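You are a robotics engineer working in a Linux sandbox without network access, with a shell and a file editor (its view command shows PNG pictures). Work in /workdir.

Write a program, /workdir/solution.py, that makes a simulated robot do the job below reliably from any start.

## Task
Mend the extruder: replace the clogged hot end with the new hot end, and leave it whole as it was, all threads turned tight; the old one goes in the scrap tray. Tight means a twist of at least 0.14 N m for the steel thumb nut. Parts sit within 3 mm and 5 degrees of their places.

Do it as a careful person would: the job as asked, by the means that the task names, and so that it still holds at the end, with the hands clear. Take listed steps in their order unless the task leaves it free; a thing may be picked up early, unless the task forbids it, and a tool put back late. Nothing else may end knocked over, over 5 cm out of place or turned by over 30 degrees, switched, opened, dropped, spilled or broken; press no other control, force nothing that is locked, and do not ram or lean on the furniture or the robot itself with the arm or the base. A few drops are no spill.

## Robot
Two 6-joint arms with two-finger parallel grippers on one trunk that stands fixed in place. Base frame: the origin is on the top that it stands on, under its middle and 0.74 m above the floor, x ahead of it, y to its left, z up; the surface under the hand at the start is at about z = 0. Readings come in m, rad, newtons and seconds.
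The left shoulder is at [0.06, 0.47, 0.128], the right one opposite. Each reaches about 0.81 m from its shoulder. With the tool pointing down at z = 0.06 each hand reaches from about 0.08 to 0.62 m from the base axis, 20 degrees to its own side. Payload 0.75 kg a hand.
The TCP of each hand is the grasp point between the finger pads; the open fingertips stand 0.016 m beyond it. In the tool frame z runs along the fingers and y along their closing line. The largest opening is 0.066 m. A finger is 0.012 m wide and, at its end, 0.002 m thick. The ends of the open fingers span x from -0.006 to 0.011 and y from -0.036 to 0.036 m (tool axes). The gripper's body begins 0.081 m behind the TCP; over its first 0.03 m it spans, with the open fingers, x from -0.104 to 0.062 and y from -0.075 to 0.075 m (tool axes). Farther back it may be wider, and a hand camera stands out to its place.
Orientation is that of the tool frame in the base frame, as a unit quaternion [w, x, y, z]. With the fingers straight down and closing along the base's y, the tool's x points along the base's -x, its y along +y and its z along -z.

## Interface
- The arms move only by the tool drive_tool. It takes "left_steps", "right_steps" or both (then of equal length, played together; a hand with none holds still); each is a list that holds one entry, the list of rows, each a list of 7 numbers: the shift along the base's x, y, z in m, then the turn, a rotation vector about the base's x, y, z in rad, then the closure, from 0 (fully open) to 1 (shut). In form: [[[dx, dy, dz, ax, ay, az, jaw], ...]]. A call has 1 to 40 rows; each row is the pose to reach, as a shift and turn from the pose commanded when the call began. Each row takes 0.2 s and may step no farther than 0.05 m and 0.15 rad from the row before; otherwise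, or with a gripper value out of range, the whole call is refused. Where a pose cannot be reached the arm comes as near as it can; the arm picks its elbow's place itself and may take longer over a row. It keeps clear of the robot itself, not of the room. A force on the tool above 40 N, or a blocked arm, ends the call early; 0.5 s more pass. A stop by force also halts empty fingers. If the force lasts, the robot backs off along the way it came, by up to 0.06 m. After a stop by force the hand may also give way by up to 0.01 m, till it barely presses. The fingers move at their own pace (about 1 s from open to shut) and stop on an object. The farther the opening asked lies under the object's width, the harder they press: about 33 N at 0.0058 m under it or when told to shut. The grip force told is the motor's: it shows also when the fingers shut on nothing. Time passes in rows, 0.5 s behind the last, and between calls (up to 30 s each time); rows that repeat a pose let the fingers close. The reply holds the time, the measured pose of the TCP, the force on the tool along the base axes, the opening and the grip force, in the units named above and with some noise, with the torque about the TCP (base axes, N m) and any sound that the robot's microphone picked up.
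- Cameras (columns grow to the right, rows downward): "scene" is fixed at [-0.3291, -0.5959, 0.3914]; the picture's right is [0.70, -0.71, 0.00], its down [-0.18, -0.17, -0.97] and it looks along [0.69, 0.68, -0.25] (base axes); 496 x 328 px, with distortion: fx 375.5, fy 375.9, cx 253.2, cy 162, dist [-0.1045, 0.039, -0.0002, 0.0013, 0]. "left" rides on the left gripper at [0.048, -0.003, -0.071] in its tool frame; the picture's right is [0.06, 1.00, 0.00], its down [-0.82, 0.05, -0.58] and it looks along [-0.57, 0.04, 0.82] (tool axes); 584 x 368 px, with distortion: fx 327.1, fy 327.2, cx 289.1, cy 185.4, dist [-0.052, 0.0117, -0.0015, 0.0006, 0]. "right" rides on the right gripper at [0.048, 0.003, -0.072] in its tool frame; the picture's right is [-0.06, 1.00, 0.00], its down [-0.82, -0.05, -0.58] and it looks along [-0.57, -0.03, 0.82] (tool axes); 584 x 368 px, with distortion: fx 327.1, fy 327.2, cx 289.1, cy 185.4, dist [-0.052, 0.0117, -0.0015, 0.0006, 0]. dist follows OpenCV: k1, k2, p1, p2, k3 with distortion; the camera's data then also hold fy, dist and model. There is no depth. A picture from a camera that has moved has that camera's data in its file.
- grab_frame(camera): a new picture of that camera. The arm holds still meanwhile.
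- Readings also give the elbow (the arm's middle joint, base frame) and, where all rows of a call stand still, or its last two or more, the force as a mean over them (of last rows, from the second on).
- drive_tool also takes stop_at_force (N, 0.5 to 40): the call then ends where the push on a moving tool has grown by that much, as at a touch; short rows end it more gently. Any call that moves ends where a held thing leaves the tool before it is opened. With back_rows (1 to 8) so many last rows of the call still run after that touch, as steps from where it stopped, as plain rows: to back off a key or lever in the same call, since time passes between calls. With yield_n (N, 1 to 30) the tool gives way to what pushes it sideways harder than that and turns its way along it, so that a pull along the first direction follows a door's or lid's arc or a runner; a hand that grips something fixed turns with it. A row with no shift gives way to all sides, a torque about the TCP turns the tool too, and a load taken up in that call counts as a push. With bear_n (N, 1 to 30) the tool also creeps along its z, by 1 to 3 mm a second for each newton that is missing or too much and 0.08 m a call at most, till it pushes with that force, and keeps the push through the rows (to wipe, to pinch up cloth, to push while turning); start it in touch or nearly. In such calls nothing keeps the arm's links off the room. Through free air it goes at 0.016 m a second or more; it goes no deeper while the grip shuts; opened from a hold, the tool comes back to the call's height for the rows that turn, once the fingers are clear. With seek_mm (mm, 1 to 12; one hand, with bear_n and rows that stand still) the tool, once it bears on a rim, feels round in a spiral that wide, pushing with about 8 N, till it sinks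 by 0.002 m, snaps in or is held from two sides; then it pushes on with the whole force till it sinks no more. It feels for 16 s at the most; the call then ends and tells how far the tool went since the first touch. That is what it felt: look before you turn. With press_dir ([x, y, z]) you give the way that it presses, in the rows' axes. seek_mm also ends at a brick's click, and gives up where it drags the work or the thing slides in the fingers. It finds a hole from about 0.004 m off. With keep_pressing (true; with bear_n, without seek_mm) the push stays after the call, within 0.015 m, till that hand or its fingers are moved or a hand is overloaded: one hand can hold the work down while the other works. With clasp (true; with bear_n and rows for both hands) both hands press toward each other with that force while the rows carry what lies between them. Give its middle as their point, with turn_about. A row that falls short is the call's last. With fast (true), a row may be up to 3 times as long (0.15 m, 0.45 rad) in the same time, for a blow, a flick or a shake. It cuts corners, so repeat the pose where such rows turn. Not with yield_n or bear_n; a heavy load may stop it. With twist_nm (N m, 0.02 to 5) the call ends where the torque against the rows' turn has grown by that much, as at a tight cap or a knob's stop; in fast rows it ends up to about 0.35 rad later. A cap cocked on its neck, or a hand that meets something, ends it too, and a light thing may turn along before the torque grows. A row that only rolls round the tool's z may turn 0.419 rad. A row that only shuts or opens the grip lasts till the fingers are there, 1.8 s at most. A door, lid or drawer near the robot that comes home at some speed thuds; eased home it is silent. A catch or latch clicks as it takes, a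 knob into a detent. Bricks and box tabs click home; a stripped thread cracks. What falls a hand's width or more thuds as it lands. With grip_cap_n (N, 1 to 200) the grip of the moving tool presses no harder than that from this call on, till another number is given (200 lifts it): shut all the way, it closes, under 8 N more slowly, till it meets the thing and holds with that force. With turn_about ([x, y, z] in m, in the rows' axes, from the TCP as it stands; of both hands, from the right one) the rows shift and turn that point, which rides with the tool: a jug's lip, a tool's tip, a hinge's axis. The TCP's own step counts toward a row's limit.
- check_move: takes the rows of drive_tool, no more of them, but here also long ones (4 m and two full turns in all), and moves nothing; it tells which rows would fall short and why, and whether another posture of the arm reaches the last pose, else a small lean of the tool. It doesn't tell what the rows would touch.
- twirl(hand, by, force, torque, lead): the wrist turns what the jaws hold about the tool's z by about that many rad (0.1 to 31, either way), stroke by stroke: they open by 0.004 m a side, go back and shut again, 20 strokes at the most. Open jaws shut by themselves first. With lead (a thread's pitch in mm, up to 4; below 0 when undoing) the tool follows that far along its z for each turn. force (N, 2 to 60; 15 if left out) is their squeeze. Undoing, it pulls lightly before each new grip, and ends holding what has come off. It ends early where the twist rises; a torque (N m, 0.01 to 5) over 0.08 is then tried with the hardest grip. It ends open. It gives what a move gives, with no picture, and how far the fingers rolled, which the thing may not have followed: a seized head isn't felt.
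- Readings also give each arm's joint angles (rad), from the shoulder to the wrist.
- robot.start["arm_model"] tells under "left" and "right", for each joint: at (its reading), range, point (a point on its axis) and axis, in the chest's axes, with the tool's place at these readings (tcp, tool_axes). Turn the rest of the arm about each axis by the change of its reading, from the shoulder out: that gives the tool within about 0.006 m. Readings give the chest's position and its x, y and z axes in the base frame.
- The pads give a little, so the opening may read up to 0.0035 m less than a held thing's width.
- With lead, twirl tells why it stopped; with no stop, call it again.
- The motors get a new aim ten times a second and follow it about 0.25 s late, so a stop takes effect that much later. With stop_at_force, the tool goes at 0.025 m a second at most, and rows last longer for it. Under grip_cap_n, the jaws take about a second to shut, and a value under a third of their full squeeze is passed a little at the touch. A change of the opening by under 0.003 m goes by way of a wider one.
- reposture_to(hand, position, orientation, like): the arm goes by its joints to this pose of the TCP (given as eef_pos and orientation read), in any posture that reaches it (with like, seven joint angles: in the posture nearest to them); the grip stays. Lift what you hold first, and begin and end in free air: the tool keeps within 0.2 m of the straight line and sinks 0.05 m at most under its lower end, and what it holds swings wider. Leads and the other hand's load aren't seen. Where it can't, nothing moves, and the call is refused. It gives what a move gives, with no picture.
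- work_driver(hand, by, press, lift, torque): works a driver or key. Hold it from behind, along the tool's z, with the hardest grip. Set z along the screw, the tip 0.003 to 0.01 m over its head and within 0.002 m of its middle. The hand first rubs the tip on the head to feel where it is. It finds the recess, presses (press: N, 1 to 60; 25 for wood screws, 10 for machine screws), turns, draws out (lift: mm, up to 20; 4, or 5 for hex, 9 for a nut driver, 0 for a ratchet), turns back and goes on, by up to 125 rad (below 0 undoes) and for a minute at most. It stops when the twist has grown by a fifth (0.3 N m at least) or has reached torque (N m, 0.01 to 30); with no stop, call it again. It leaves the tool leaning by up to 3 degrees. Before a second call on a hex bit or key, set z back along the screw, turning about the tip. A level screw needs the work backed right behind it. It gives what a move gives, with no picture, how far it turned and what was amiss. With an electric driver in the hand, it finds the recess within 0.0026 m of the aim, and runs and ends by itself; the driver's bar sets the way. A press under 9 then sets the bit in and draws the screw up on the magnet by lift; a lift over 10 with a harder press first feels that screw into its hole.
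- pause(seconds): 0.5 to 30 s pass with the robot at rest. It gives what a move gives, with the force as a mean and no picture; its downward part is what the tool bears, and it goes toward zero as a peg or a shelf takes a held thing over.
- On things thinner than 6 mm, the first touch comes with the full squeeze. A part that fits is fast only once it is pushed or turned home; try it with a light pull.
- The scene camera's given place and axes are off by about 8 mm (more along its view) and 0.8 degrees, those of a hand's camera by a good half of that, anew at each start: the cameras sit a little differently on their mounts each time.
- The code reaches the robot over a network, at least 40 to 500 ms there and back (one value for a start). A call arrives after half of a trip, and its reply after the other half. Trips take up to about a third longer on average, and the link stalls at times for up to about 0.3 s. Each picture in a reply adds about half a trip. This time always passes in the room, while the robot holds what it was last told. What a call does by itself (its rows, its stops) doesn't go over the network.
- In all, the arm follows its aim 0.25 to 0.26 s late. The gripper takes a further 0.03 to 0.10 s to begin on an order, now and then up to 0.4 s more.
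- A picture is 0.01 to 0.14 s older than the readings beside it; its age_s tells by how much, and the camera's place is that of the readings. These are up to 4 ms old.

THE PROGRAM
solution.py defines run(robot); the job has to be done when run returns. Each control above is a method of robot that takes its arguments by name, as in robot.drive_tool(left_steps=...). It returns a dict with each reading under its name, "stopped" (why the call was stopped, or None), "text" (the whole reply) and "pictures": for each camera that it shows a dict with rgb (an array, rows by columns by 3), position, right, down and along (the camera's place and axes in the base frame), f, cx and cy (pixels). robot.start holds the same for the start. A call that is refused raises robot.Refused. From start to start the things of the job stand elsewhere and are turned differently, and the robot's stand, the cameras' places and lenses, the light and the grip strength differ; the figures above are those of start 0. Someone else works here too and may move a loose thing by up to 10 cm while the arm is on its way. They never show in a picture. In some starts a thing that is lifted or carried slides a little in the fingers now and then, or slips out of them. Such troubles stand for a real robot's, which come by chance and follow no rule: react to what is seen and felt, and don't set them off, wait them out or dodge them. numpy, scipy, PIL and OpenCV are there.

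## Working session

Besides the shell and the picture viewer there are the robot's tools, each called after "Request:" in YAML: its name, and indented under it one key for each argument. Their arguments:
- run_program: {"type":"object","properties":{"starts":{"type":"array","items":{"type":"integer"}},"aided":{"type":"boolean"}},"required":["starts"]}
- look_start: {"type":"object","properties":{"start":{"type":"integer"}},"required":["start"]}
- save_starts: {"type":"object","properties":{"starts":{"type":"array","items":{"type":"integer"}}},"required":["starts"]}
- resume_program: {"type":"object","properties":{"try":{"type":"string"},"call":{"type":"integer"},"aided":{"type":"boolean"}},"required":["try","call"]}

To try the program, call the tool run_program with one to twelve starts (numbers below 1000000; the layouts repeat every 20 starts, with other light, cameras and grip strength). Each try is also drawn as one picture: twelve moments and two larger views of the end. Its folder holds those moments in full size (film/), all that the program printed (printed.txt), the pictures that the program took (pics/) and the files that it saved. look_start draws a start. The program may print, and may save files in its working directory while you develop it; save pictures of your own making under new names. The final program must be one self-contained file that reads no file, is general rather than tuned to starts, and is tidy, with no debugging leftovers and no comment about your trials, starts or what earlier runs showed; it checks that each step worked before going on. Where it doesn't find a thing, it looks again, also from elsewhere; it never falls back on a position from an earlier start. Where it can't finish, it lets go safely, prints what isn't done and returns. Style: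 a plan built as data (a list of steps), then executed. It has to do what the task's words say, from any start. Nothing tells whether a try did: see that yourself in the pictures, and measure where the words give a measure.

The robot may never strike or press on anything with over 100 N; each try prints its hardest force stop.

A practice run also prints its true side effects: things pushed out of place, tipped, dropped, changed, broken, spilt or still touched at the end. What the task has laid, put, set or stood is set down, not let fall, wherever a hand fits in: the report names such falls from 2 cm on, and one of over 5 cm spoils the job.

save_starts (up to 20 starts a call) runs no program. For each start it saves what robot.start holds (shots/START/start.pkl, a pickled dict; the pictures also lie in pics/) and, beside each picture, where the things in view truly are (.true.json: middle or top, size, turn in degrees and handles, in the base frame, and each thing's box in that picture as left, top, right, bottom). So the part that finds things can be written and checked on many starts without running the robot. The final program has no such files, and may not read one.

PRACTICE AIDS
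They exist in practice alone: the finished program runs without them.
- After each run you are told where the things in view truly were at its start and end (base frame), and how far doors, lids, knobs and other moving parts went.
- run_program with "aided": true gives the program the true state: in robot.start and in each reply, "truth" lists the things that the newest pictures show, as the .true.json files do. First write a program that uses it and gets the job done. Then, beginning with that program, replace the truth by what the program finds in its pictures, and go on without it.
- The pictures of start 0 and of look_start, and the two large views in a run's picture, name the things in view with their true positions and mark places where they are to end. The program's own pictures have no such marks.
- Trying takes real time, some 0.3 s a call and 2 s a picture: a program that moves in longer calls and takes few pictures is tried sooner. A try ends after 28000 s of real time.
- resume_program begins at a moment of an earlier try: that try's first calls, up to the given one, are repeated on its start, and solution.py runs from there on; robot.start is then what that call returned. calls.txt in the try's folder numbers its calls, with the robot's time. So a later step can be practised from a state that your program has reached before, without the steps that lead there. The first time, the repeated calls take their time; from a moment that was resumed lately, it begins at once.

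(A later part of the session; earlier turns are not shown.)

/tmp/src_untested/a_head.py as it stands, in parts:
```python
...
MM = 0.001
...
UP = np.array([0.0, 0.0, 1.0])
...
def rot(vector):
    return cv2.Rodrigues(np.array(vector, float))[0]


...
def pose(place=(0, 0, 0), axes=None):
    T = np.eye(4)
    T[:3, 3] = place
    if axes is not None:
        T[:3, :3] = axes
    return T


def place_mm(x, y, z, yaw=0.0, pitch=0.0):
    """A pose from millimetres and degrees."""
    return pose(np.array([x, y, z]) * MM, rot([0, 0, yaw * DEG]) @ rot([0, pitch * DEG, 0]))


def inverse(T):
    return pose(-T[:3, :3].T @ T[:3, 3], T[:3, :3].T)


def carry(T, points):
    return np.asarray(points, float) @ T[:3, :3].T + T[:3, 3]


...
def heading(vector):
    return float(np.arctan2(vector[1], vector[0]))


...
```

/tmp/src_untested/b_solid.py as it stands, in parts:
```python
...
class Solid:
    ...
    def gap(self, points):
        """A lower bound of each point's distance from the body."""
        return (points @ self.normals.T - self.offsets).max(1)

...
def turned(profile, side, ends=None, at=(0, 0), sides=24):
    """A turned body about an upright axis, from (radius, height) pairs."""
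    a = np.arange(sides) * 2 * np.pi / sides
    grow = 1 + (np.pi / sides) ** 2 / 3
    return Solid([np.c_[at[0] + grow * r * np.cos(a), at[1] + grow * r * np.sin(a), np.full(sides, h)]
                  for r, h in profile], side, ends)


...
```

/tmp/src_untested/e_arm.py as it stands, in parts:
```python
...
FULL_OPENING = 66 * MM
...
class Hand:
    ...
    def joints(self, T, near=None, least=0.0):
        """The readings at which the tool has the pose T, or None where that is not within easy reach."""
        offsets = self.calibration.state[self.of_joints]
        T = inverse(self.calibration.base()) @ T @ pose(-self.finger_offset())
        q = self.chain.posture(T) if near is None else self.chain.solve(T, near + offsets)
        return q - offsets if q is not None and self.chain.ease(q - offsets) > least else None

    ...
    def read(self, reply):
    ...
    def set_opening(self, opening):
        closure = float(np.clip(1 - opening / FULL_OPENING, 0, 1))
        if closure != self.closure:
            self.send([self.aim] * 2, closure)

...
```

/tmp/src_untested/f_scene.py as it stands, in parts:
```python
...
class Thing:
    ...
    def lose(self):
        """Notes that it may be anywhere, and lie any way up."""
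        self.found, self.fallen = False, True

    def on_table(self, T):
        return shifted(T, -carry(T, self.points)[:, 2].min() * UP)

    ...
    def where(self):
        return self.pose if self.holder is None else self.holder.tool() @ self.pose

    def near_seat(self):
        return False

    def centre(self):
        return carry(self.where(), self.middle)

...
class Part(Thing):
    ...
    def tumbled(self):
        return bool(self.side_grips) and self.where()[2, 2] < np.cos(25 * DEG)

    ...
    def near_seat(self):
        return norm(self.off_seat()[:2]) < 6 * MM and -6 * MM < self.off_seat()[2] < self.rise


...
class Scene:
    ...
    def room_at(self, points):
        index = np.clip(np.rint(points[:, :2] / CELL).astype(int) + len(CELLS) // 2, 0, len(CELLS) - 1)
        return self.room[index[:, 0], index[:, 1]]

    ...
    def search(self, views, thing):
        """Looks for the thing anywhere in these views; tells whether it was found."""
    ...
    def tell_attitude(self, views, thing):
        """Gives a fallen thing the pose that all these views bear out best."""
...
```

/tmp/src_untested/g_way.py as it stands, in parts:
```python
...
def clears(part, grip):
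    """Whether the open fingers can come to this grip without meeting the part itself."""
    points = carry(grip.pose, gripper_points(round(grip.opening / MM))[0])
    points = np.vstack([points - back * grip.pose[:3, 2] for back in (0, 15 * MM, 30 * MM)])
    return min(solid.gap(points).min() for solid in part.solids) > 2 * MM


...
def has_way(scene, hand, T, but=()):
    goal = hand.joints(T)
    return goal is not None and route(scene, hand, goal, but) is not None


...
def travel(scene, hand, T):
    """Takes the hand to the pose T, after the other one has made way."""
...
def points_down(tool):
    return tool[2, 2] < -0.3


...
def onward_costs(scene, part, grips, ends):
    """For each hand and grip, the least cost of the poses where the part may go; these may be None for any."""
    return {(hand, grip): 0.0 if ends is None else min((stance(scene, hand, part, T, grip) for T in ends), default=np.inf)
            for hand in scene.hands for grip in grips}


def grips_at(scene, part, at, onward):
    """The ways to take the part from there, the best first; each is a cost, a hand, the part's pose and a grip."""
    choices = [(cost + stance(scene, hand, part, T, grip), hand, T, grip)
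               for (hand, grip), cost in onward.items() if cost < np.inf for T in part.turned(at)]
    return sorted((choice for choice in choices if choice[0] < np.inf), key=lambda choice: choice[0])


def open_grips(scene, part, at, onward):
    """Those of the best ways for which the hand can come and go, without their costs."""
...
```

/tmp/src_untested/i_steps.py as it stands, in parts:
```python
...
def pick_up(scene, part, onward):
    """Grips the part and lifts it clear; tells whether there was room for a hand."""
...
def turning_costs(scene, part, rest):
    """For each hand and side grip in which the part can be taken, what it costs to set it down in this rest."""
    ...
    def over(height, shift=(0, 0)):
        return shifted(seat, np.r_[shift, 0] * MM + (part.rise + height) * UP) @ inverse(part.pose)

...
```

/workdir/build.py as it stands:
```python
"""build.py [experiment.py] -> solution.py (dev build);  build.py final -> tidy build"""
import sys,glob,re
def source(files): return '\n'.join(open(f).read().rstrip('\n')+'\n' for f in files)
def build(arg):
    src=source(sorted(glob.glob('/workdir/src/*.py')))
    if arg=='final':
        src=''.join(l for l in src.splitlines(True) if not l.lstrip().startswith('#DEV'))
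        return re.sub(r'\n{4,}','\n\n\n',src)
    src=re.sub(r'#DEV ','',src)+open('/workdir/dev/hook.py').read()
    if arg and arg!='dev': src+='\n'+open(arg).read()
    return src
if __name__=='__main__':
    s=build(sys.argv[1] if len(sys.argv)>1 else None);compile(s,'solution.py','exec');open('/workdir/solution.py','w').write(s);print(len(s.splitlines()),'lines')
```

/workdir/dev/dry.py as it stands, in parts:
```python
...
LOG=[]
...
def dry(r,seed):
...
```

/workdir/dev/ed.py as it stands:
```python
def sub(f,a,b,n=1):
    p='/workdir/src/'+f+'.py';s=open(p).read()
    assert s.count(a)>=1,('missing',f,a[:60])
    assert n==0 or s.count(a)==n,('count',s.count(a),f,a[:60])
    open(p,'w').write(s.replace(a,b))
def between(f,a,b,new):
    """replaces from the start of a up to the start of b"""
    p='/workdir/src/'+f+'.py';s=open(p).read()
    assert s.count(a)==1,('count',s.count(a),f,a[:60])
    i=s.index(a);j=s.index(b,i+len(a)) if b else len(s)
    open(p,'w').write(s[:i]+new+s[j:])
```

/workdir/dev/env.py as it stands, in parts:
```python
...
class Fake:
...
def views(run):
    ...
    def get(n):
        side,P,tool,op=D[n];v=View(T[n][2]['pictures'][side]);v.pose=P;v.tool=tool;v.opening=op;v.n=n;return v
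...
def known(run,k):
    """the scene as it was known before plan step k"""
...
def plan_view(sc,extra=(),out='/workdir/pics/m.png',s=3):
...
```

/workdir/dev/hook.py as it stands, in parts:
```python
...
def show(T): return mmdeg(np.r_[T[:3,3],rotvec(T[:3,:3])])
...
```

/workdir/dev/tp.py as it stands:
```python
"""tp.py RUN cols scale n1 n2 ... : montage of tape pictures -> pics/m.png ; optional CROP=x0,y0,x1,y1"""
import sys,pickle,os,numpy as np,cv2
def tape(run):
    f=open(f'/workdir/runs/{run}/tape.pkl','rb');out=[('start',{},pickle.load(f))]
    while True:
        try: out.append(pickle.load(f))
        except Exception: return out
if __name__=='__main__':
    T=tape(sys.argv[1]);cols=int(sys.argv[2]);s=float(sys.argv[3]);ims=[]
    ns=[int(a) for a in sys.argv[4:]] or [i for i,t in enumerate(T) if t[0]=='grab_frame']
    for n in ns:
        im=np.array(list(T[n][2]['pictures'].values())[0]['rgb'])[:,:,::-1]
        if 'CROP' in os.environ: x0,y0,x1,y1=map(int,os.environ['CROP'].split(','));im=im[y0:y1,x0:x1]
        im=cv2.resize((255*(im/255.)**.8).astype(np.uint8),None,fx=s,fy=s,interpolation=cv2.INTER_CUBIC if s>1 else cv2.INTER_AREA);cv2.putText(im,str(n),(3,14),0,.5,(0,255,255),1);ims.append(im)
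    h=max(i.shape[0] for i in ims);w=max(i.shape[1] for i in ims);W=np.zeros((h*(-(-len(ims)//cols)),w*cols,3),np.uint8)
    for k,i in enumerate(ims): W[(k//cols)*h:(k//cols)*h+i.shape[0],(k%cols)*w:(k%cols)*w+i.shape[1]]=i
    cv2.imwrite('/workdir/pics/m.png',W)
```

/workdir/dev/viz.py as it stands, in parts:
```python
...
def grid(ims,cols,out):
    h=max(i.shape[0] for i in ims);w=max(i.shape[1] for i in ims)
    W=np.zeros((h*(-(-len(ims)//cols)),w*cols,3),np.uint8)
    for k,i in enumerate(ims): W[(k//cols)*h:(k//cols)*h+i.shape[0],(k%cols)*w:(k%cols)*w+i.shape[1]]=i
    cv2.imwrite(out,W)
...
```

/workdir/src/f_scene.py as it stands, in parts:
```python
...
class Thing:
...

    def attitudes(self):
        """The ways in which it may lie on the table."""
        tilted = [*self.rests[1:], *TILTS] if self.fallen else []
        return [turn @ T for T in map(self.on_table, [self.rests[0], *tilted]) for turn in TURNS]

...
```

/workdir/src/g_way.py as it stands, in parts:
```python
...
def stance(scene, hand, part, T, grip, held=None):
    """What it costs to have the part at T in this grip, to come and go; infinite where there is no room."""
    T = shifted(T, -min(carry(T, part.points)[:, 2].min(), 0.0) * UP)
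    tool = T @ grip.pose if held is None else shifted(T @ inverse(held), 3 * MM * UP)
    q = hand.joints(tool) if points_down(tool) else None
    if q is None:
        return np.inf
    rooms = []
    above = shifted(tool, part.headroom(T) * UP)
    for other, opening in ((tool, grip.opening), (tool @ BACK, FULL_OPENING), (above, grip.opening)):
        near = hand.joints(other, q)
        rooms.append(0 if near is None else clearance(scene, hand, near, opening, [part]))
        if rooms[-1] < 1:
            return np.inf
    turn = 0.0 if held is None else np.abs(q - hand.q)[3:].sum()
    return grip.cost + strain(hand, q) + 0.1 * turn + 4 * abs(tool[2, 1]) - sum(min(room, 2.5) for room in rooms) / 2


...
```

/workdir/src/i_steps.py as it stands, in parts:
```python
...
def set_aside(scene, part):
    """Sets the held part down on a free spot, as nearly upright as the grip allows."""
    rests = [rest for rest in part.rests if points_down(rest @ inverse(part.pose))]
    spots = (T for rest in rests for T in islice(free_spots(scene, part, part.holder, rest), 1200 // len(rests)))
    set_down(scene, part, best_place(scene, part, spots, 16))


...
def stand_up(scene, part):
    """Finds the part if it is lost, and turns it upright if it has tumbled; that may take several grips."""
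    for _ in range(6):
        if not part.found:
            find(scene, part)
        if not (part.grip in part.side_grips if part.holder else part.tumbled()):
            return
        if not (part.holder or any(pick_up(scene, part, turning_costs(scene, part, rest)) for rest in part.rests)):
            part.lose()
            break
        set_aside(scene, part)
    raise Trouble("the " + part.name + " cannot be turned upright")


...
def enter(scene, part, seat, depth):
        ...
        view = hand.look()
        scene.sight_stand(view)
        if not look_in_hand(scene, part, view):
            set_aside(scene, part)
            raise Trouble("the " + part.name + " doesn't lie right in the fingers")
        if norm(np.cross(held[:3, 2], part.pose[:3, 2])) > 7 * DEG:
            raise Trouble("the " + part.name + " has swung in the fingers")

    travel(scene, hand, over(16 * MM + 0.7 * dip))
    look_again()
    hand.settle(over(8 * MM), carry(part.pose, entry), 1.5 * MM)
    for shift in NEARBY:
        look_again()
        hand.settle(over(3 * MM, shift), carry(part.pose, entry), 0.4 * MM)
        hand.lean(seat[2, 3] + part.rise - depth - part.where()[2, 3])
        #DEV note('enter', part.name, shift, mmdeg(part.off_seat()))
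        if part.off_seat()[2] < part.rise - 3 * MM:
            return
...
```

View /workdir/pics/m.png

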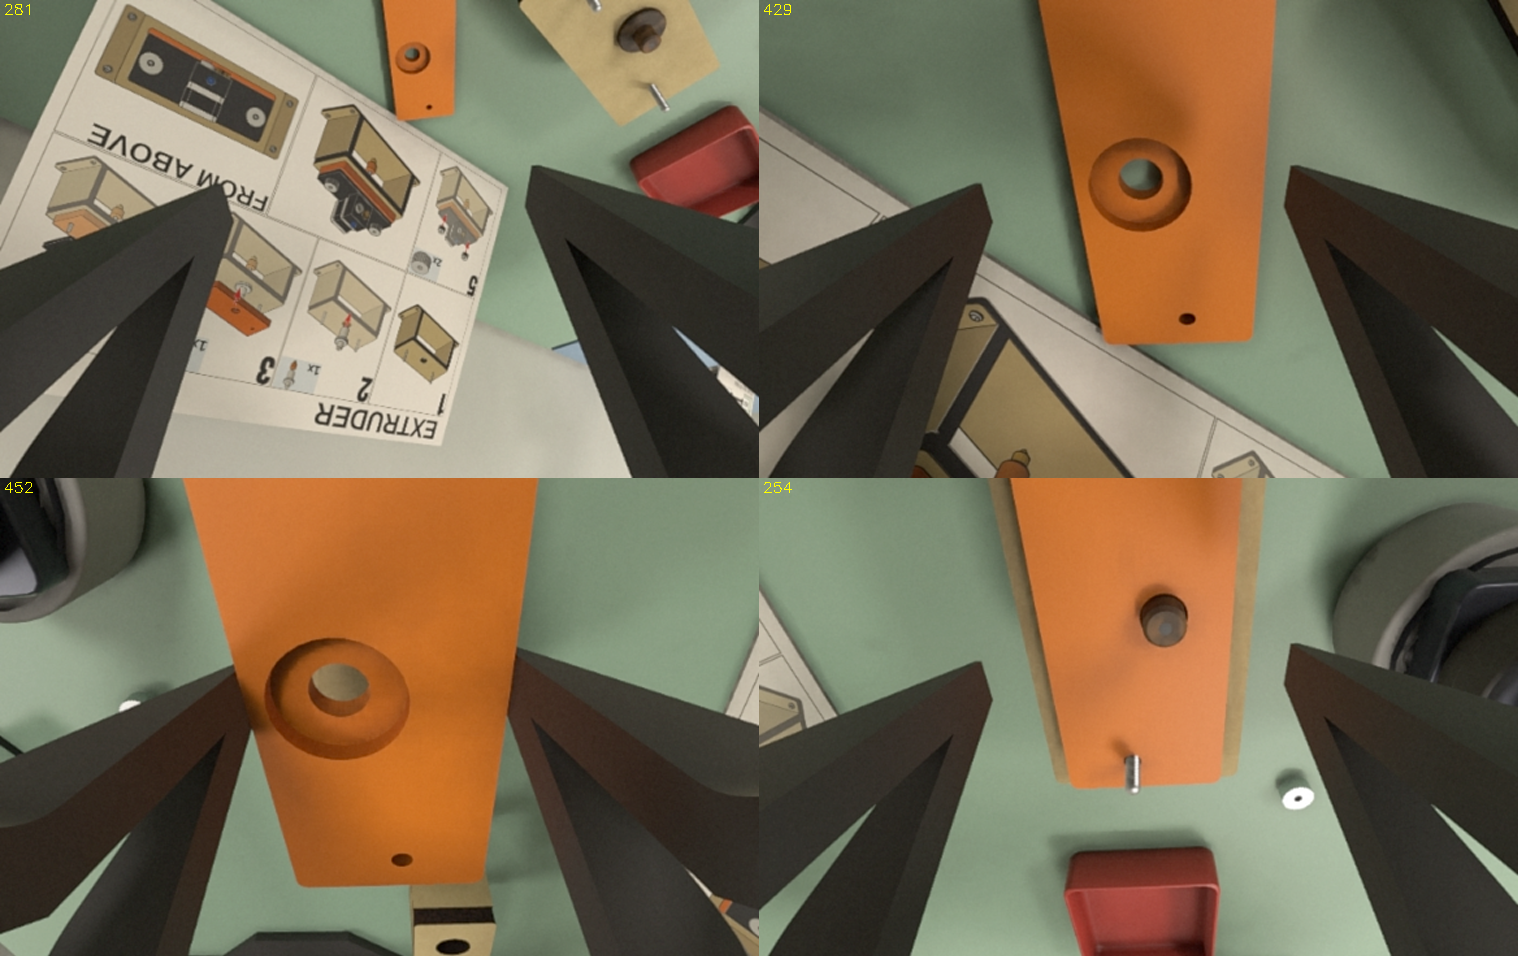

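```bash
cd /workdir && export OMP_NUM_THREADS=1; cat dev/viz.py; cat > /tmp/t1.py <<'E'
exec(open('/workdir/dev/env.py').read())
r='036_start82';sc=known(r,10);get,ns=views(r)
def V(n):
    v=get(n);v.hand=sc.hands[list(sc.tape[n][2]['pictures'])[0]=='left'];return v
p=sc.parts['clamp plate'];p.lose()
t=time.time()
vs=[V(281),V(429)]
print(sc.search(vs[:1],p),show(p.pose),time.time()-t)
sc.tell_attitude(vs,p);print(show(p.pose),p.pose[2,:3],time.time()-t,p.tumbled())
E
python /tmp/t1.py | cut -c1-200
```

```text
def overlay(view,bodies,others=(),s=2,box=None,reach=2):
    im=np.clip(255*(np.maximum(view.rgb,0)/255.)**0.7,0,255).astype(np.uint8)[:,:,::-1]
    im=cv2.resize(im,None,fx=s,fy=s,interpolation=cv2.INTER_CUBIC)
    o=Outline(view,bodies,others)
    if len(o.points):
        px=view.project(o.points);f,w=o.match(view,reach);e=np.linalg.norm(f-px,axis=1)
        for p,ww,ee in zip(px,w,e):
            c=(0,255,0) if ww>.2 and ee<1 else (0,255,255) if ww>.2 else (0,0,255)
            cv2.circle(im,(int((p[0]+.5)*s*16-8),int((p[1]+.5)*s*16-8)),14,c,-1,cv2.LINE_AA,4)
    if box: im=im[box[1]*s:box[3]*s,box[0]*s:box[2]*s]
    return im
def grid(ims,cols,out):
    h=max(i.shape[0] for i in ims);w=max(i.shape[1] for i in ims)
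    W=np.zeros((h*(-(-len(ims)//cols)),w*cols,3),np.uint8)
    for k,i in enumerate(ims): W[(k//cols)*h:(k//cols)*h+i.shape[0],(k%cols)*w:(k%cols)*w+i.shape[1]]=i
    cv2.imwrite(out,W)
def q2R(q): return Rotation.from_quat([q[1],q[2],q[3],q[0]]).as_matrix()
def readT(o,side): return pose(o[side+'_eef_pos'],q2R(o[side+'_orientation']))
import pickle,time
np.set_printoptions(suppress=True,linewidth=200,precision=2)
guess clamp plate 281 0.62 [ 122.37  -58.92   20.51  -61.68 -148.9   -10.88]
match clamp plate 281 [-5.86 -7.05 -5.42 -6.02 -7.48  0.37] sd [0.97 1.18 2.29 2.1  3.68 0.34] share 0.98 101 alike 0.93
match clamp plate 281 [-0.04 -0.11 -0.04 -0.3  -0.54 -0.  ] sd [0.57 0.74 1.2  1.18 1.62 0.33] share 0.99 102 alike 0.93
match clamp plate 281 [-0.03 -0.08  0.02 -0.08 -0.25 -0.03] sd [0.93 1.1  1.21 1.55 1.77 0.36] share 0.72 73 alike 0.89
True [ 121.36  -56.27   13.59  -61.9  -164.43   -0.53] 9.179368257522583
guess clamp plate 281 0.62 [ 122.37  -58.92   20.51  -61.68 -148.9   -10.88]
match clamp plate 281 [-5.86 -7.05 -5.42 -6.02 -7.48  0.37] sd [0.97 1.18 2.29 2.1  3.68 0.34] share 0.98 101 alike 0.93
guess clamp plate 281 0.62 [ 96.08 -82.64  64.   -69.28  69.28 -69.28]
match clamp plate 281 [-1.51 -2.07 -1.59  0.73 -3.04 -0.41] sd [2.58 3.4  7.12 3.01 2.61 2.48] share 0.28 29 alike 0.89
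guess clamp plate 281 0.62 [119.47 -56.02  20.51 157.19 -65.11  27.72]
match clamp plate 281 [-0.14  1.34 -1.44 -1.33 -1.24  3.72] sd [2.43 2.94 5.58 3.42 3.78 0.38] share 0.65 66 alike 0.94
guess clamp plate 281 0.62 [124.31 -52.94  12.02  68.88 166.3    0.  ]
match clamp plate 281 [-3.19 -3.36  1.45 -0.4   0.18  3.74] sd [0.9  1.31 2.23 1.74 2.44 0.35] share 1.00 102 alike 0.97
guess clamp plate 281 0.62 [124.31 -52.94  12.02  68.88 166.3   -0.  ]
match clamp plate 281 [-3.19 -3.36  1.45 -0.4   0.18  3.74] sd [0.9  1.31 2.23 1.74 2.44 0.35] share 1.00 102 alike 0.97
guess clamp plate 281 0.61 [124.31 -52.94  12.02 166.3  -68.88  -0.  ]
match clamp plate 281 [-3.01 -3.22  1.82 -0.87  0.38  3.76] sd [2.06 2.56 2.41 3.19 3.54 0.39] share 0.69 70 alike 0.93
guess clamp plate 281 0.61 [ 124.31  -52.94   12.02 -166.3    68.88    0.  ]
match clamp plate 281 [-3.01 -3.22  1.82 -0.87  0.38  3.76] sd [2.06 2.56 2.41 3.19 3.54 0.39] share 0.69 70 alike 0.93
guess clamp plate 281 0.61 [103.63 -88.44  64.   -89.44 -11.77  11.77]
match clamp plate 281 [-0.89 -1.28 -0.76 -0.04  0.08 -0.89] sd [2.44 3.4  7.   1.64 1.54 2.08] share 0.47 44 alike 0.84
guess clamp plate 429 0.76 [ 116.28  -60.34   12.02 -166.3    68.88    0.  ]
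match clamp plate 429 [ 3.94  3.94  1.62 -0.29 -0.24  3.78] sd [0.24 0.28 0.15 0.55 0.68 0.07] share 0.70 208 alike 0.96
guess clamp plate 429 0.76 [116.28 -60.34  12.02  68.88 166.3    0.  ]
match clamp plate 429 [ 4.19  4.24  1.53 -0.35  0.08  3.79] sd [0.09 0.1  0.14 0.38 0.54 0.07] share 1.00 298 alike 0.99
guess clamp plate 429 0.76 [116.28 -60.34  12.02  68.88 166.3   -0.  ]
match clamp plate 429 [ 4.19  4.24  1.53 -0.35  0.08  3.79] sd [0.09 0.1  0.14 0.38 0.54 0.07] share 1.00 298 alike 0.99
guess clamp plate 429 0.76 [116.28 -60.34  12.02 166.3  -68.88  -0.  ]
match clamp plate 429 [ 3.94  3.94  1.62 -0.29 -0.24  3.78] sd [0.24 0.28 0.15 0.55 0.68 0.07] share 0.70 208 alike 0.96
guess clamp plate 429 0.75 [116.28 -60.34   0.02   0.     0.   -45.  ]
match clamp plate 429 [ 3.9   3.89  1.63 -0.26 -0.27  3.78] sd [0.29 0.34 0.15 0.6  0.69 0.07] share 0.81 207 alike 0.98
guess clamp plate 429 0.73 [116.28 -60.34   0.02   0.     0.   135.  ]
match clamp plate 429 [ 3.87  3.86  1.64 -0.19 -0.22  3.77] sd [0.24 0.29 0.15 0.57 0.69 0.07] share 0.87 221 alike 0.93
guess clamp plate 429 0.72 [ 115.22  -64.34   20.51  -61.68 -148.9   -10.88]
match clamp plate 429 [  6.64   6.71  -7.3  -13.63 -14.07   3.83] sd [0.09 0.11 0.15 0.4  0.56 0.07] share 0.99 295 alike 1.00
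guess clamp plate 429 0.71 [ 115.22  -64.34   20.51 -157.19   65.11   27.72]
match clamp plate 429 [ 0.86 -1.02 -2.95 -1.06 -1.11  3.78] sd [0.29 0.49 0.38 0.9  1.1  0.07] share 0.60 198 alike 0.96
match clamp plate 281 [ 0.04 -0.06 -0.09 -0.65 -1.02  0.02] sd [0.7  0.93 1.61 1.41 2.09 0.33] share 1.00 103 alike 0.94
match clamp plate 429 [-0.57 -0.02  0.05 -1.18 -2.34  0.05] sd [0.09 0.11 0.15 0.39 0.55 0.07] share 1.00 298 alike 0.99
attitude [np.int64(103), np.int64(298)] [ 120.48  -56.16   13.57  -63.15 -168.01    0.3 ] [ 0.01 -0.01 -1.  ]
match clamp plate 281 [ 0.07  0.09 -0.04 -0.03 -0.02  0.01] sd [1.1  1.32 2.19 1.78 1.88 0.37] share 0.65 66 alike 0.94
match clamp plate 429 [-0.59  1.34 -1.33 -0.13 -0.35  0.06] sd [0.62 0.63 0.58 1.34 1.53 0.07] share 0.64 181 alike 0.93
attitude [np.int64(66), np.int64(181)] [118.55 -53.21  17.62 158.55 -59.62  31.1 ] [ 0.38  0.   -0.93]
match clamp plate 281 [-0.13 -0.19  0.19 -0.07 -0.23  0.  ] sd [1.07 1.32 1.72 1.9  2.14 0.36] share 0.71 72 alike 0.94
match clamp plate 429 [-0.92 -0.02 -0.39  0.64 -0.38  0.02] sd [0.23 0.27 0.15 0.54 0.67 0.07] share 0.70 208 alike 0.96
attitude [np.int64(72), np.int64(208)] [120.22 -56.34  13.64 168.28 -63.29   0.55] [ 0.01  0.   -1.  ]
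match clamp plate 281 [ 0.32  0.41  0.21  0.11 -0.11  0.15] sd [1.2  1.39 2.62 1.29 1.23 1.4 ] share 0.46 44 alike 0.85
match clamp plate 429 [0. 0. 0. 0. 0. 0.] sd [3. 3. 3. 3. 3. 3.] share 0.00 0 alike 0.60
attitude [np.int64(44), 0] [104.6  -87.17  77.78 -84.44  -3.84  12.75] [-0.09 -0.99  0.1 ]
match clamp plate 281 [ 0.71 -0.22  0.44 -0.39  0.1  -0.05] sd [1.12 1.38 1.72 2.02 2.16 0.35] share 0.82 71 alike 0.95
match clamp plate 429 [-0.69  0.24 -0.44  0.36 -0.11  0.05] sd [0.28 0.33 0.15 0.59 0.67 0.07] share 0.81 207 alike 0.98
attitude [np.int64(71), np.int64(207)] [120.22 -56.46   1.65  -0.17  -0.37 -41.22] [ 0.01 -0.    1.  ]
match clamp plate 281 [ 0.37 -0.59  0.33  0.19 -0.25 -0.07] sd [1.01 1.27 1.73 1.85 2.22 0.36] share 0.90 78 alike 0.92
match clamp plate 429 [-0.36  0.61 -0.34 -0.22  0.22  0.07] sd [0.24 0.28 0.15 0.53 0.63 0.07] share 0.87 222 alike 0.93
attitude [np.int64(78), np.int64(222)] [120.19 -56.49   1.65  -0.41   0.15 138.78] [-0.01 -0.    1.  ]
match clamp plate 281 [-0.21  0.39 -0.28  0.56 -0.25  0.03] sd [1.25 1.41 2.38 2.28 2.77 0.5 ] share 0.50 41 alike 0.93
match clamp plate 429 [ 0.19 -0.41  0.27 -0.56  0.23 -0.03] sd [0.29 0.47 0.36 0.85 1.03 0.07] share 0.59 196 alike 0.96
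attitude [np.int64(41), np.int64(196)] [ 116.04  -65.19   17.61 -160.58   60.38   26.07] [-0.32 -0.   -0.95]
match clamp plate 281 [ 0.29 -0.63  0.3   0.07 -0.42 -0.08] sd [1.04 1.3  1.7  1.87 2.2  0.35] share 0.89 77 alike 0.93
match clamp plate 429 [-0.56  0.32 -0.22 -0.26 -0.35  0.06] sd [0.24 0.28 0.15 0.53 0.64 0.07] share 0.87 222 alike 0.94
attitude [np.int64(77), np.int64(222)] [120.18 -56.49   1.65  -0.34   0.12 138.78] [-0. -0.  1.]
match clamp plate 281 [ 0.55 -0.34  0.34 -0.36 -0.22 -0.06] sd [1.18 1.43 1.7  2.13 2.25 0.36] share 0.81 70 alike 0.95
match clamp plate 429 [-0.79  0.07 -0.26  0.09 -0.58  0.04] sd [0.28 0.33 0.15 0.58 0.66 0.07] share 0.81 207 alike 0.98
attitude [np.int64(70), np.int64(207)] [120.22 -56.46   1.65  -0.16  -0.34 -41.22] [ 0.01 -0.    1.  ]
match clamp plate 281 [ 0.49 -0.4   0.32 -0.23 -0.22 -0.06] sd [1.01 1.26 1.69 1.88 2.21 0.35] share 0.72 73 alike 0.94
match clamp plate 429 [-0.68  0.17 -0.25 -0.06 -0.56  0.04] sd [0.23 0.27 0.15 0.53 0.66 0.07] share 0.70 208 alike 0.96
attitude [np.int64(73), np.int64(208)] [120.21 -56.35  13.64 168.3  -63.29   0.49] [ 0.01  0.   -1.  ]
[ 120.48  -56.16   13.57  -63.15 -168.01    0.3 ] [ 0.01 -0.01 -1.  ] 37.43419170379639 True
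```

```bash
cd /workdir && export OMP_NUM_THREADS=1; cat dev/drops.py | head -60; cat > dev/dry2.py <<'E'
"""dry2.py CASE SEED N RUN..: the planner on a part that has tumbled to a random place"""
src=open('/workdir/dev/dry.py').read().split("if __name__")[0];exec(src)
CASES={'plate':('clamp plate',10,pose(axes=rot([np.pi,0,0]))),'plate_side':('clamp plate',10,pose(axes=rot([0,np.pi/2,0]))),
 'motor_f':('motor unit',11,place_mm(0,0,0,pitch=88.5)),'motor_b':('motor unit',11,place_mm(0,0,0,pitch=-84)),'motor_u':('motor unit',11,place_mm(0,0,0,pitch=168)),
 'motor_e':('motor unit',11,pose(axes=rot([2.42,0,0]))),
 'nut':('right nut',12,place_mm(0,0,0,pitch=90)),'nut_u':('right nut',12,place_mm(0,0,0,pitch=180))}
name,K,rest=CASES[sys.argv[1]];os.environ['K']='%d,%d'%(K,K+1);PM=0
_known=known
def known(r,k):
    sc=_known(r,k);p=sc.parts[name];R=np.random.default_rng(SEED+hash(r[-2:].encode()[0]+r[-1:].encode()[0]*10))
    for _ in range(2000):
        T=place_mm(R.uniform(-120,150),R.uniform(-250,250),0,R.uniform(0,360))@p.on_table(rest);P=carry(T,p.points[::3])
        if min(t.gap(P).min() for t in sc.things if t is not p and t.pose is not None)>3*MM and sc.room_at(P).min()>0: break
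    p.pose=T;return sc
_co=check_on
def check_on(scene,hand,part):
    if sys._getframe(1).f_code.co_name=='release': LOG.append('%s(%d,%d|%.1f)'%(hand.side[0],*(part.centre()[:2]/MM),part.pose[2,2]))
    else: LOG.append('@(%d,%d)'%tuple(part.centre()[:2]/MM))
    hand.set_opening(FULL_OPENING)
    if part.near_seat(): part.pose=part.seat@pose(axes=rot(part.round*heading(part.pose[:3,0])*UP))
    return True
os.environ['A']='1'
for k in range(int(sys.argv[3])):
    for r in sys.argv[4:]: SEED=int(sys.argv[2])+k;dry(r,SEED)
E
R="036_start63 036_start71 036_start72 036_start73 036_start74 036_start82"
(timeout 550 python dev/dry2.py plate 0 1 $R > /tmp/d1.txt 2>&1 & timeout 550 python dev/dry2.py motor_f 0 1 $R > /tmp/d2.txt 2>&1; wait); cut -c1-400 /tmp/d1.txt /tmp/d2.txt
```

```text
"""my own rough models, let fall along a typical carry: which attitudes do they come to rest in?"""
import mujoco,numpy as np,collections,sys
from scipy.spatial.transform import Rotation as R
def box(x,y,z,d=1200): 
    c=[(a+b)/2000 for a,b in(x,y,z)];s=[(b-a)/2000 for a,b in(x,y,z)]
    return '<geom type="box" pos="%g %g %g" size="%g %g %g" density="%g"/>'%(*c,*s,d)
def cyl(r,z,at=(0,0),d=1200): return '<geom type="cylinder" pos="%g %g %g" size="%g %g" density="%g"/>'%(at[0]/1e3,at[1]/1e3,(z[0]+z[1])/2e3,r/1e3,(z[1]-z[0])/2e3,d)
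def holed(x,z,hx):
    return ''.join([box(x,(-49.4,49.4),z),box(x,(54.6,64),z),box(x,(-64,-54.6),z)]+[box(xx,yy,z) for xx in((x[0],hx-2.6),(hx+2.6,x[1])) for yy in((49.4,54.6),(-54.6,-49.4))])
PARTS={'plate':(holed((-27,27),(0,12),4),(-2,0,80)),
 'motor':(holed((-24,26),(0,6),2)+box((-20,0),(-17,17),(6,42))+box((0,27),(-17.5,17.5),(7,41.7),3500)+cyl(3.9,(42,49.5),(-10,0))+box((-26,-20),(-13,13),(20,32)),(0,0,92)),
 'nut':(cyl(9.85,(0,12),d=7800),(2,-52,98))}
for name,(g,seat) in PARTS.items():
    fixed=box((-38,34),(-72,72),(0,80))+box((-38,34),(-88,88),(0,4))+cyl(2,(80,107.5),(2,52))+cyl(2,(80,107.5),(2,-52))+box((8,52),(-265,-175),(0,80))
    if name!='plate': fixed+=box((-29,25),(-64,64),(80,92))
    if name=='nut': fixed+=box((-24,26),(-64,64),(92,98))+box((-20,27),(-17,17),(98,134))
    m=mujoco.MjModel.from_xml_string(f'<mujoco><option timestep="0.001" cone="elliptic"/><default><geom friction="0.6 0.005 0.0005" condim="6" solref="0.006 0.8"/></default><worldbody><geom type="plane" size="2 2 .1"/>{fixed}<body><freejoint/>{g}</body></worldbody></mujoco>')
    rng=np.random.default_rng(0);C=collections.Counter()
    for k in range(300):
        d=mujoco.MjData(m);a=rng.uniform(np.pi*.9,np.pi*1.9);L=rng.uniform(.15,.35);s=rng.uniform(0,1);u=np.array([np.cos(a),np.sin(a),0])
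        d.qpos[:3]=np.array(seat)/1e3+u*L*s+[0,0,rng.uniform(.04,.08)];d.qvel[:3]=u*.1
        d.qpos[3:]=np.roll(R.from_euler('zxy',[s*rng.uniform(-2,2),*rng.normal(0,.03,2)]).as_quat(),1);d.qvel[3:]=rng.normal(0,.7,3)
        mujoco.mj_step(m,d,2500)
        up=R.from_quat(np.roll(d.qpos[3:],-1)).as_matrix()[2];high=d.xipos[1][2]>.07
        tilt=np.degrees(np.arccos(up[2]))
        C[('high ' if high else '')+('upright' if tilt<4 else 'flipped' if tilt>176 else 'tilt %d toward %s'%(round(tilt/15)*15,'xy'[int(abs(up[1])>abs(up[0]))]+('' if abs(up[1])>abs(up[0]) else '+-'[int(up[0]>0)])))]+=1
    print(name,C.most_common())
036_start63 0 FAIL 17s 7 T:the clamp plate cannot be turned upright T:the clamp plate cannot be turned upright T:the clamp plate cannot be turned upright T:the clamp plate cannot be turned upright T:the clamp plate cannot be turned upright T:the clamp plate cannot be turned upright T:the clamp plate cannot be turned upright 
036_start71 0 FAIL 34s 7 @(143,221) l(119,300|-0.0) @(119,300) l(120,300|1.0) @(120,300) T:there is no free way for the left hand T:there is no free way for the left hand T:there is no free way for the left hand l(119,260|1.0) @(119,260) T:there is no free way for the left hand T:there is no free way for the left hand l(119,260|1.0) @(119,260) T:there is no free way for the left hand T:there is no
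036_start72 0 FAIL 33s 7 @(-61,-243) r(-159,-200|0.0) @(-159,-200) r(-140,-199|1.0) @(-140,-199) T:there is no free way for the right hand T:there is no free way for the right hand T:there is no free way for the right hand r(-140,-180|1.0) @(-140,-180) T:there is no free way for the right hand T:there is no free way for the right hand r(-140,-180|1.0) @(-140,-180) T:there is no free way for the ri
036_start73 0 FAIL 15s 7 T:the clamp plate cannot be turned upright T:the clamp plate cannot be turned upright T:the clamp plate cannot be turned upright T:the clamp plate cannot be turned upright T:the clamp plate cannot be turned upright T:the clamp plate cannot be turned upright T:the clamp plate cannot be turned upright 
036_start74 0 ok 31s 0 @(122,-132) r(219,-240|0.0) @(219,-240) r(179,-240|1.0) @(179,-240) r(-2,0|1.0) 
036_start82 0 ok 10s 0 @(-66,-203) r(-119,-220|0.0) @(-119,-220) r(119,-380|1.0) @(119,-380) r(-2,0|1.0) 
036_start63 0 ok 11s 0 @(7,190) r(-179,-160|1.0) @(-179,-160) r(0,0|1.0) 
036_start71 0 FAIL 61s 7 @(165,232) l(139,280|1.0) @(139,280) l(119,280|1.0) @(119,280) l(119,280|1.0) @(119,280) l(119,280|1.0) @(119,280) l(119,280|1.0) T:no hand can get at the motor unit @(119,280) l(119,280|1.0) @(119,280) l(119,280|1.0) @(119,280) l(119,280|1.0) @(119,280) l(119,280|1.0) T:no hand can get at the motor unit @(119,280) l(119,280|1.0) @(119,280) l(119,280|1.0) @(119,280) l(119,
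036_start72 0 ok 41s 0 @(-37,-239) r(-140,-200|0.0) @(-140,-200) r(-119,-220|1.0) @(-119,-220) r(-140,-160|1.0) @(-140,-160) l(0,0|1.0) 
036_start73 0 ok 26s 0 @(-136,-210) r(-319,-100|0.0) @(-319,-100) r(-259,-140|1.0) @(-259,-140) r(0,0|1.0) 
036_start74 0 ok 16s 0 @(72,131) r(-299,-119|1.0) @(-299,-119) r(0,0|1.0) 
Traceback (most recent call last):
  File "/workdir/dev/dry2.py", line 24, in <module>
    for r in sys.argv[4:]: SEED=int(sys.argv[2])+k;dry(r,SEED)
                                                   ~~~^^^^^^^^
  File "<string>", line 55, in dry
  File "/workdir/dev/dry2.py", line 10, in known
    sc=_known(r,k);p=sc.parts[name];R=np.random.default_rng(SEED+hash(r[-2:].encode()[0]+r[-1:].encode()[0]*10))
  File "<string>", line 28, in known
FileNotFoundError: [Errno 2] No such file or directory: '/workdir/runs/036_start82/known11.pkl'
```

```bash
cd /workdir && export OMP_NUM_THREADS=1; V=1 python dev/dry2.py plate 0 1 036_start71 2>&1 | cut -c1-160 | head -40; V=1 python dev/dry2.py plate 0 1 036_start72 2>&1 | cut -c1-160 | head -24
```

```text
===== put on the clamp plate 0
best grip clamp plate left [140.1  227.45  18.32 143.13 -87.44  25.24]
travel left [133.08 241.15  60.61] (18, np.float64(0.296))
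travel left [120.   312.3   89.14] (51, np.float64(0.115))
set down clamp plate height 0.0
best grip clamp plate left [120.   290.88  74.91 -97.52  97.52  45.48]
travel left [120.   256.41 103.84] (57, np.float64(0.212))
travel left [120.   310.91  33.14] (23, np.float64(0.133))
set down clamp plate height 0.0
off seat clamp plate [122.   300.   -79.98  -0.     0.   180.  ]
best grip clamp plate left [ 120.    302.5    19.02 -127.28  127.28   -0.  ]
travel left [120.   302.5   64.02] (12, np.float64(0.075))
travel left [ -2.    -2.5  184.05] None
TROUBLE put_on there is no free way for the left hand
off seat clamp plate [122.   300.   -42.98  -0.     0.   180.  ]
travel left [ -2.    -2.5  184.05] None
TROUBLE put_on there is no free way for the left hand
off seat clamp plate [122.   300.   -27.98  -0.     0.   180.  ]
travel left [ -2.    -2.5  184.05] None
TROUBLE put_on there is no free way for the left hand
travel left [120.   262.5   37.02] (4, np.float64(0.074))
set down clamp plate height 0.0
off seat clamp plate [122.   260.   -79.98  -0.     0.   180.  ]
best grip clamp plate left [ 120.    262.5    19.02 -127.28  127.28   -0.  ]
travel left [120.   262.5   64.02] (1, np.float64(0.064))
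travel left [ -2.    -2.5  184.05] None
TROUBLE put_on there is no free way for the left hand
off seat clamp plate [122.   260.   -42.98  -0.     0.   180.  ]
travel left [ -2.    -2.5  184.05] None
TROUBLE put_on there is no free way for the left hand
travel left [120.   262.5   37.02] (2, np.float64(0.054))
set down clamp plate height 0.0
off seat clamp plate [122.   260.   -79.98  -0.     0.   180.  ]
best grip clamp plate left [ 120.    262.5    19.02 -127.28  127.28   -0.  ]
travel left [120.   262.5   64.02] (1, np.float64(0.064))
travel left [ -2.    -2.5  184.05] None
TROUBLE put_on there is no free way for the left hand
off seat clamp plate [122.   260.   -42.98  -0.     0.   180.  ]
travel left [ -2.    -2.5  184.05] None
TROUBLE put_on there is no free way for the left hand
===== put on the clamp plate 0
best grip clamp plate right [ -67.01 -212.09   18.32  126.34 -107.08   22.28]
travel right [ -69.54 -196.91   60.61] (20, np.float64(0.303))
travel right [-170.65 -206.15  114.14] (35, np.float64(0.14))
set down clamp plate height -0.0
best grip clamp plate right [-150.58 -194.56   73.17  139.3    37.33  -80.43]
travel right [-116.83 -175.08   95.67] (55, np.float64(0.196))
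travel right [-147.94 -204.58   34.89] (22, np.float64(0.135))
set down clamp plate height 0.0
off seat clamp plate [-138.   -200.    -79.98    0.      0.    -60.  ]
best grip clamp plate right [-142.17 -201.25   19.02 -173.87  -46.59   -0.  ]
travel right [-142.17 -201.25   64.02] (8, np.float64(0.064))
travel right [ -2.    -2.5  184.05] None
TROUBLE put_on there is no free way for the right hand
off seat clamp plate [-138.   -200.    -42.98    0.      0.    -60.  ]
travel right [ -2.    -2.5  184.05] None
TROUBLE put_on there is no free way for the right hand
off seat clamp plate [-138.   -200.    -27.98    0.      0.    -60.  ]
travel right [ -2.    -2.5  184.05] None
TROUBLE put_on there is no free way for the right hand
travel right [-142.17 -181.25   37.02] (3, np.float64(0.07))
set down clamp plate height 0.0
off seat clamp plate [-138.   -180.    -79.98    0.      0.    -60.  ]
best grip clamp plate right [-142.17 -181.25   19.02 -173.87  -46.59   -0.  ]
```

```bash
cd /workdir && export OMP_NUM_THREADS=1; cat > /tmp/t2.py <<'E'
import sys;sys.argv=['x','plate','0','0']
exec(open('/workdir/dev/dry2.py').read())
SEED=0;ims=[]
for r in ('036_start63','036_start73'):
    sc=known(r,10);p=sc.parts[name];print(show(p.pose))
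    for rest in p.rests:
        g=[grip for grip in p.side_grips if points_down(rest @ grip.pose) and any(points_down(T @ grip.pose) for T in p.turned(p.pose))]
        g2=[x for x in g if clears(p,x)]
        ch=grips_at(sc,p,p.pose,onward_costs(sc,p,g2,None))
        tc=turning_costs(sc,p,rest)
        print(len(g),len(g2),len(ch),sum(c<np.inf for c in tc.values()),len(list(open_grips(sc,p,p.pose,tc))))
    print('spare',len(grips_at(sc,p,p.pose,onward_costs(sc,p,[x for x in p.side_grips if points_down(p.pose@x.pose) and clears(p,x)],None))))
    ims.append(plan_view(sc,out=None))
grid(ims,2,'/workdir/pics/m.png')
E
python /tmp/t2.py
```

```text
[127.65 128.88  12.02 124.22 130.27   0.  ]
0 0 0 0 0
36 34 0 0 0
36 34 0 0 0
spare 0
[  10.64 -126.22   64.    -89.84    6.26   -6.26]
36 34 10 1 1
0 0 0 0 0
90 84 37 37 11
spare 37
```

View /workdir/pics/m.png

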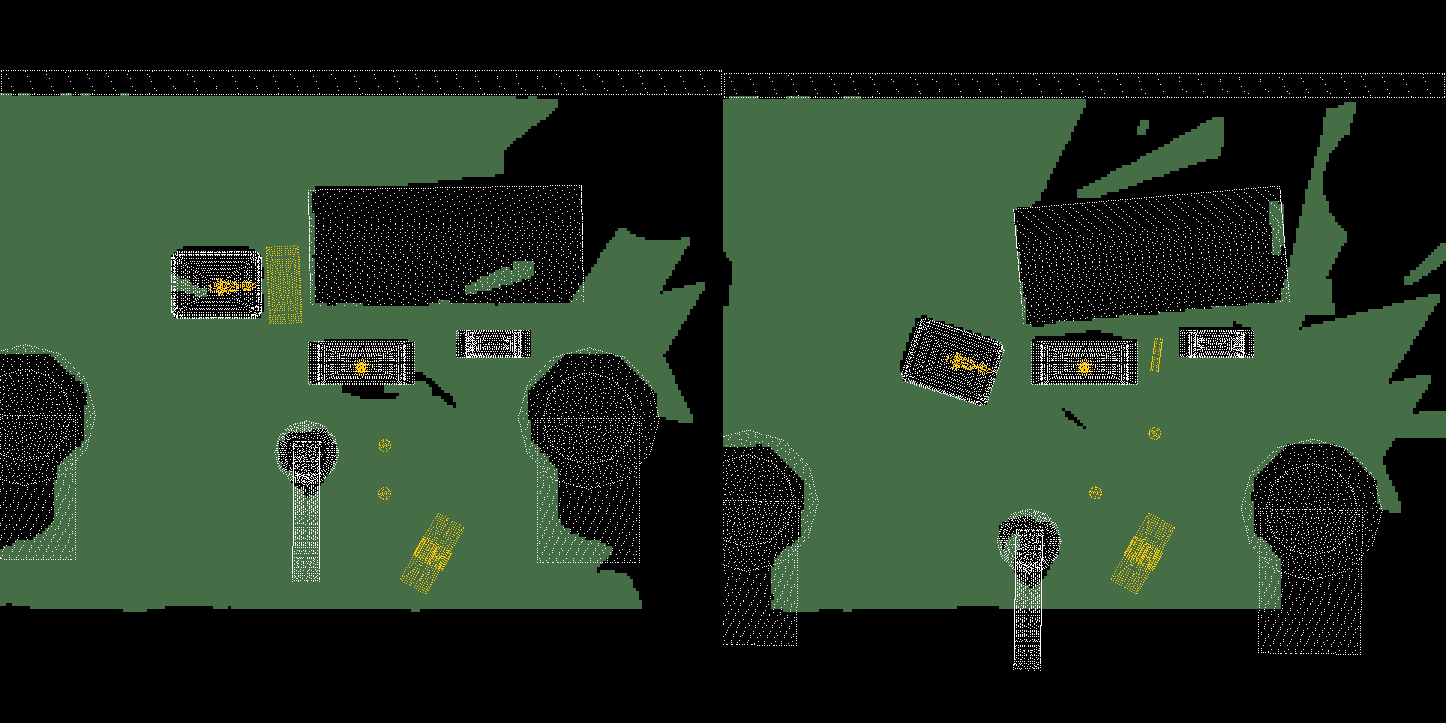

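```bash
cd /workdir && export OMP_NUM_THREADS=1; python - <<'E'
import sys;sys.path.insert(0,'dev')
from ed import *
sub('f_scene','''    def attitudes(self):
''','''    def ways_to_rest(self):
        """Its rests, and last the way it is turned now."""
        return [*self.rests, pose(axes=self.where()[:3, :3])]

    def attitudes(self):
''')
sub('i_steps','''    rests = [rest for rest in part.rests if points_down(rest @ inverse(part.pose))]
''','''    rests = [rest for rest in part.ways_to_rest() if points_down(rest @ inverse(part.pose))]
''')
sub('i_steps','''any(pick_up(scene, part, turning_costs(scene, part, rest)) for rest in part.rests)):''','''any(pick_up(scene, part, turning_costs(scene, part, rest))
                                   for rest in part.ways_to_rest())):''')
sub('i_steps','''    travel(scene, hand, over(16 * MM + 0.7 * dip))
''','''    high = (over(15 * MM + share * dip) for share in (0.7, 0.35))
    travel(scene, hand, next((T for T in high if has_way(scene, hand, T)), over(15 * MM)))
''')
sub('g_way','''        near = hand.joints(other, q)
''','''        near = hand.joints(other, q, 0.04 * scene.caution * (held is None))
''')
E
cat > /tmp/r.sh <<'E'
#!/bin/bash
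# r.sh OUT cmd...
o=$1; shift; timeout 570 "$@" > $o 2>&1
E
chmod +x /tmp/r.sh
R="036_start71 036_start72 036_start73 036_start75 036_start76 036_start77"
/tmp/r.sh /tmp/d1.txt python dev/dry2.py plate 0 2 $R & /tmp/r.sh /tmp/d2.txt python dev/dry2.py motor_f 0 2 $R; wait; cut -c1-300 /tmp/d1.txt /tmp/d2.txt
```

```text
036_start71 0 ok 17s 0 @(143,221) l(119,300|-0.0) @(119,300) l(120,300|1.0) @(120,300) l(-2,0|1.0) 
036_start72 0 ok 20s 0 @(-61,-243) r(-159,-200|0.0) @(-159,-200) r(-140,-199|1.0) @(-140,-199) r(-2,0|1.0) 
036_start73 0 FAIL 19s 7 T:the clamp plate cannot be turned upright T:the clamp plate cannot be turned upright T:the clamp plate cannot be turned upright T:the clamp plate cannot be turned upright T:the clamp plate cannot be turned upright T:the clamp plate cannot be turned upright T:the clamp plate
036_start75 0 ok 17s 0 @(117,-70) r(159,-319|0.0) @(159,-319) r(159,-260|1.0) @(159,-260) r(-2,0|1.0) 
036_start76 0 ok 16s 0 @(-24,164) l(-79,220|0.0) @(-79,220) l(-100,220|1.0) @(-100,220) l(-140,180|1.0) @(-140,180) r(-2,0|1.0) 
036_start71 0 FAIL 363s 7 @(165,232) l(139,280|1.0) @(139,280) T:there is no room to put the motor unit T:there is no room to put the motor unit T:there is no room to put the motor unit l(119,280|1.0) @(119,280) T:there is no room to put the motor unit T:there is no room to put the motor unit l(119,
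036_start72 0 ok 40s 0 @(-37,-239) r(-140,-200|0.0) @(-140,-200) r(-119,-220|1.0) @(-119,-220) r(-140,-160|1.0) @(-140,-160) l(0,0|1.0) 
036_start73 0 ok 23s 0 @(-136,-210) r(-319,-100|0.0) @(-319,-100) r(-259,-140|1.0) @(-259,-140) r(0,0|1.0) 
036_start75 0 ok 10s 0 @(-68,241) l(-220,219|1.0) @(-220,219) l(0,0|1.0) 
036_start76 0 ok 9s 0 @(-39,184) l(-120,220|1.0) @(-120,220) l(-140,180|1.0) @(-140,180) r(0,0|1.0) 
036_start77 0 ok 22s 0 @(-73,138) l(-239,180|0.0) @(-239,180) l(-220,200|1.0) @(-220,200) l(0,0|1.0) 
036_start71 1 ok 13s 0 @(-115,-199) r(-239,-140|0.0) @(-239,-140) r(-260,-140|1.0) @(-260,-140) r(0,0|1.0) 
036_start72 1 ok 23s 0 @(97,-169) r(-140,-200|0.0) @(-140,-200) l(-259,120|1.0) @(-259,120) l(0,0|1.0) 
036_start73 1 ok 17s 0 @(153,179) l(-180,240|1.0) @(-180,240) l(-180,180|1.0) @(-180,180) r(0,0|1.0) 
036_start75 1 ok 26s 0 @(-124,-10) r(-239,-140|0.0) @(-239,-140) r(-220,-159|1.0) @(-220,-159) r(0,0|1.0) 
```

```bash
cd /workdir && export OMP_NUM_THREADS=1; python dev/res.py 036_start67 9; (V=1 timeout 400 python -X faulthandler -c "
import faulthandler,sys;faulthandler.dump_traceback_later(60,repeat=True)
sys.argv=['x','plate','0','1','036_start77'];exec(open('dev/dry2.py').read())" > /tmp/d77.txt 2>&1 &)
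```

```text
resume 036_start67 at call 325
```

Request:
resume_program:
  try: "036_start67"
  call: 325

```text
start 67: the program ran to its end; ended at 1838 s after 492 calls; force stops 0; side effects: none; picture: runs/040_start67/film.png
truly, at the start (base frame, m): new hot end middle [0.194, -0.366, 0.014], turned -88.0 degrees; clamp plate middle [0.198, -0.09, 0.086], turned -90.0 degrees; motor unit middle [0.2, -0.09, 0.117], turned -90.0 degrees; steel thumb nut middle [0.202, -0.038, 0.104], turned -90.0 degrees; steel thumb nut middle [0.202, -0.142, 0.104], turned -90.0 degrees; scrap top [0.133, 0.088, 0.004], turned -81.0 degrees; extruder leaflet middle [0.41, -0.179, 0.133], turned -91.0 degrees; yellow filament spool middle [0.5, -0.59, 0.03], turned -65.0 degrees; purple wire reel middle [0.53, 0.75, 0.015], turned 10.0 degrees
truly, at the end (base frame, m): clamp plate middle [0.198, -0.089, 0.086], turned -90.0 degrees; motor unit middle [0.199, -0.09, 0.117], turned -90.0 degrees; steel thumb nut middle [0.202, -0.038, 0.104], turned -179.0 degrees; steel thumb nut middle [0.202, -0.142, 0.104], turned 167.0 degrees; clogged hot end middle [0.152, 0.098, 0.015], turned 157.0 degrees; scrap top [0.133, 0.088, 0.004], turned -81.0 degrees; extruder leaflet middle [0.41, -0.179, 0.133], turned -91.0 degrees; yellow filament spool middle [0.5, -0.59, 0.03], turned -65.0 degrees; scrap tray middle [0.133, 0.088, 0.018], turned -81.0 degrees
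trouble 336 put_on no hand can get at the new hot end
trouble 351 put_on no hand can get at the new hot end
trouble 368 put_on no hand can get at the new hot end
trouble 385 put_on no hand can get at the new hot end
The extruder is mended.
```

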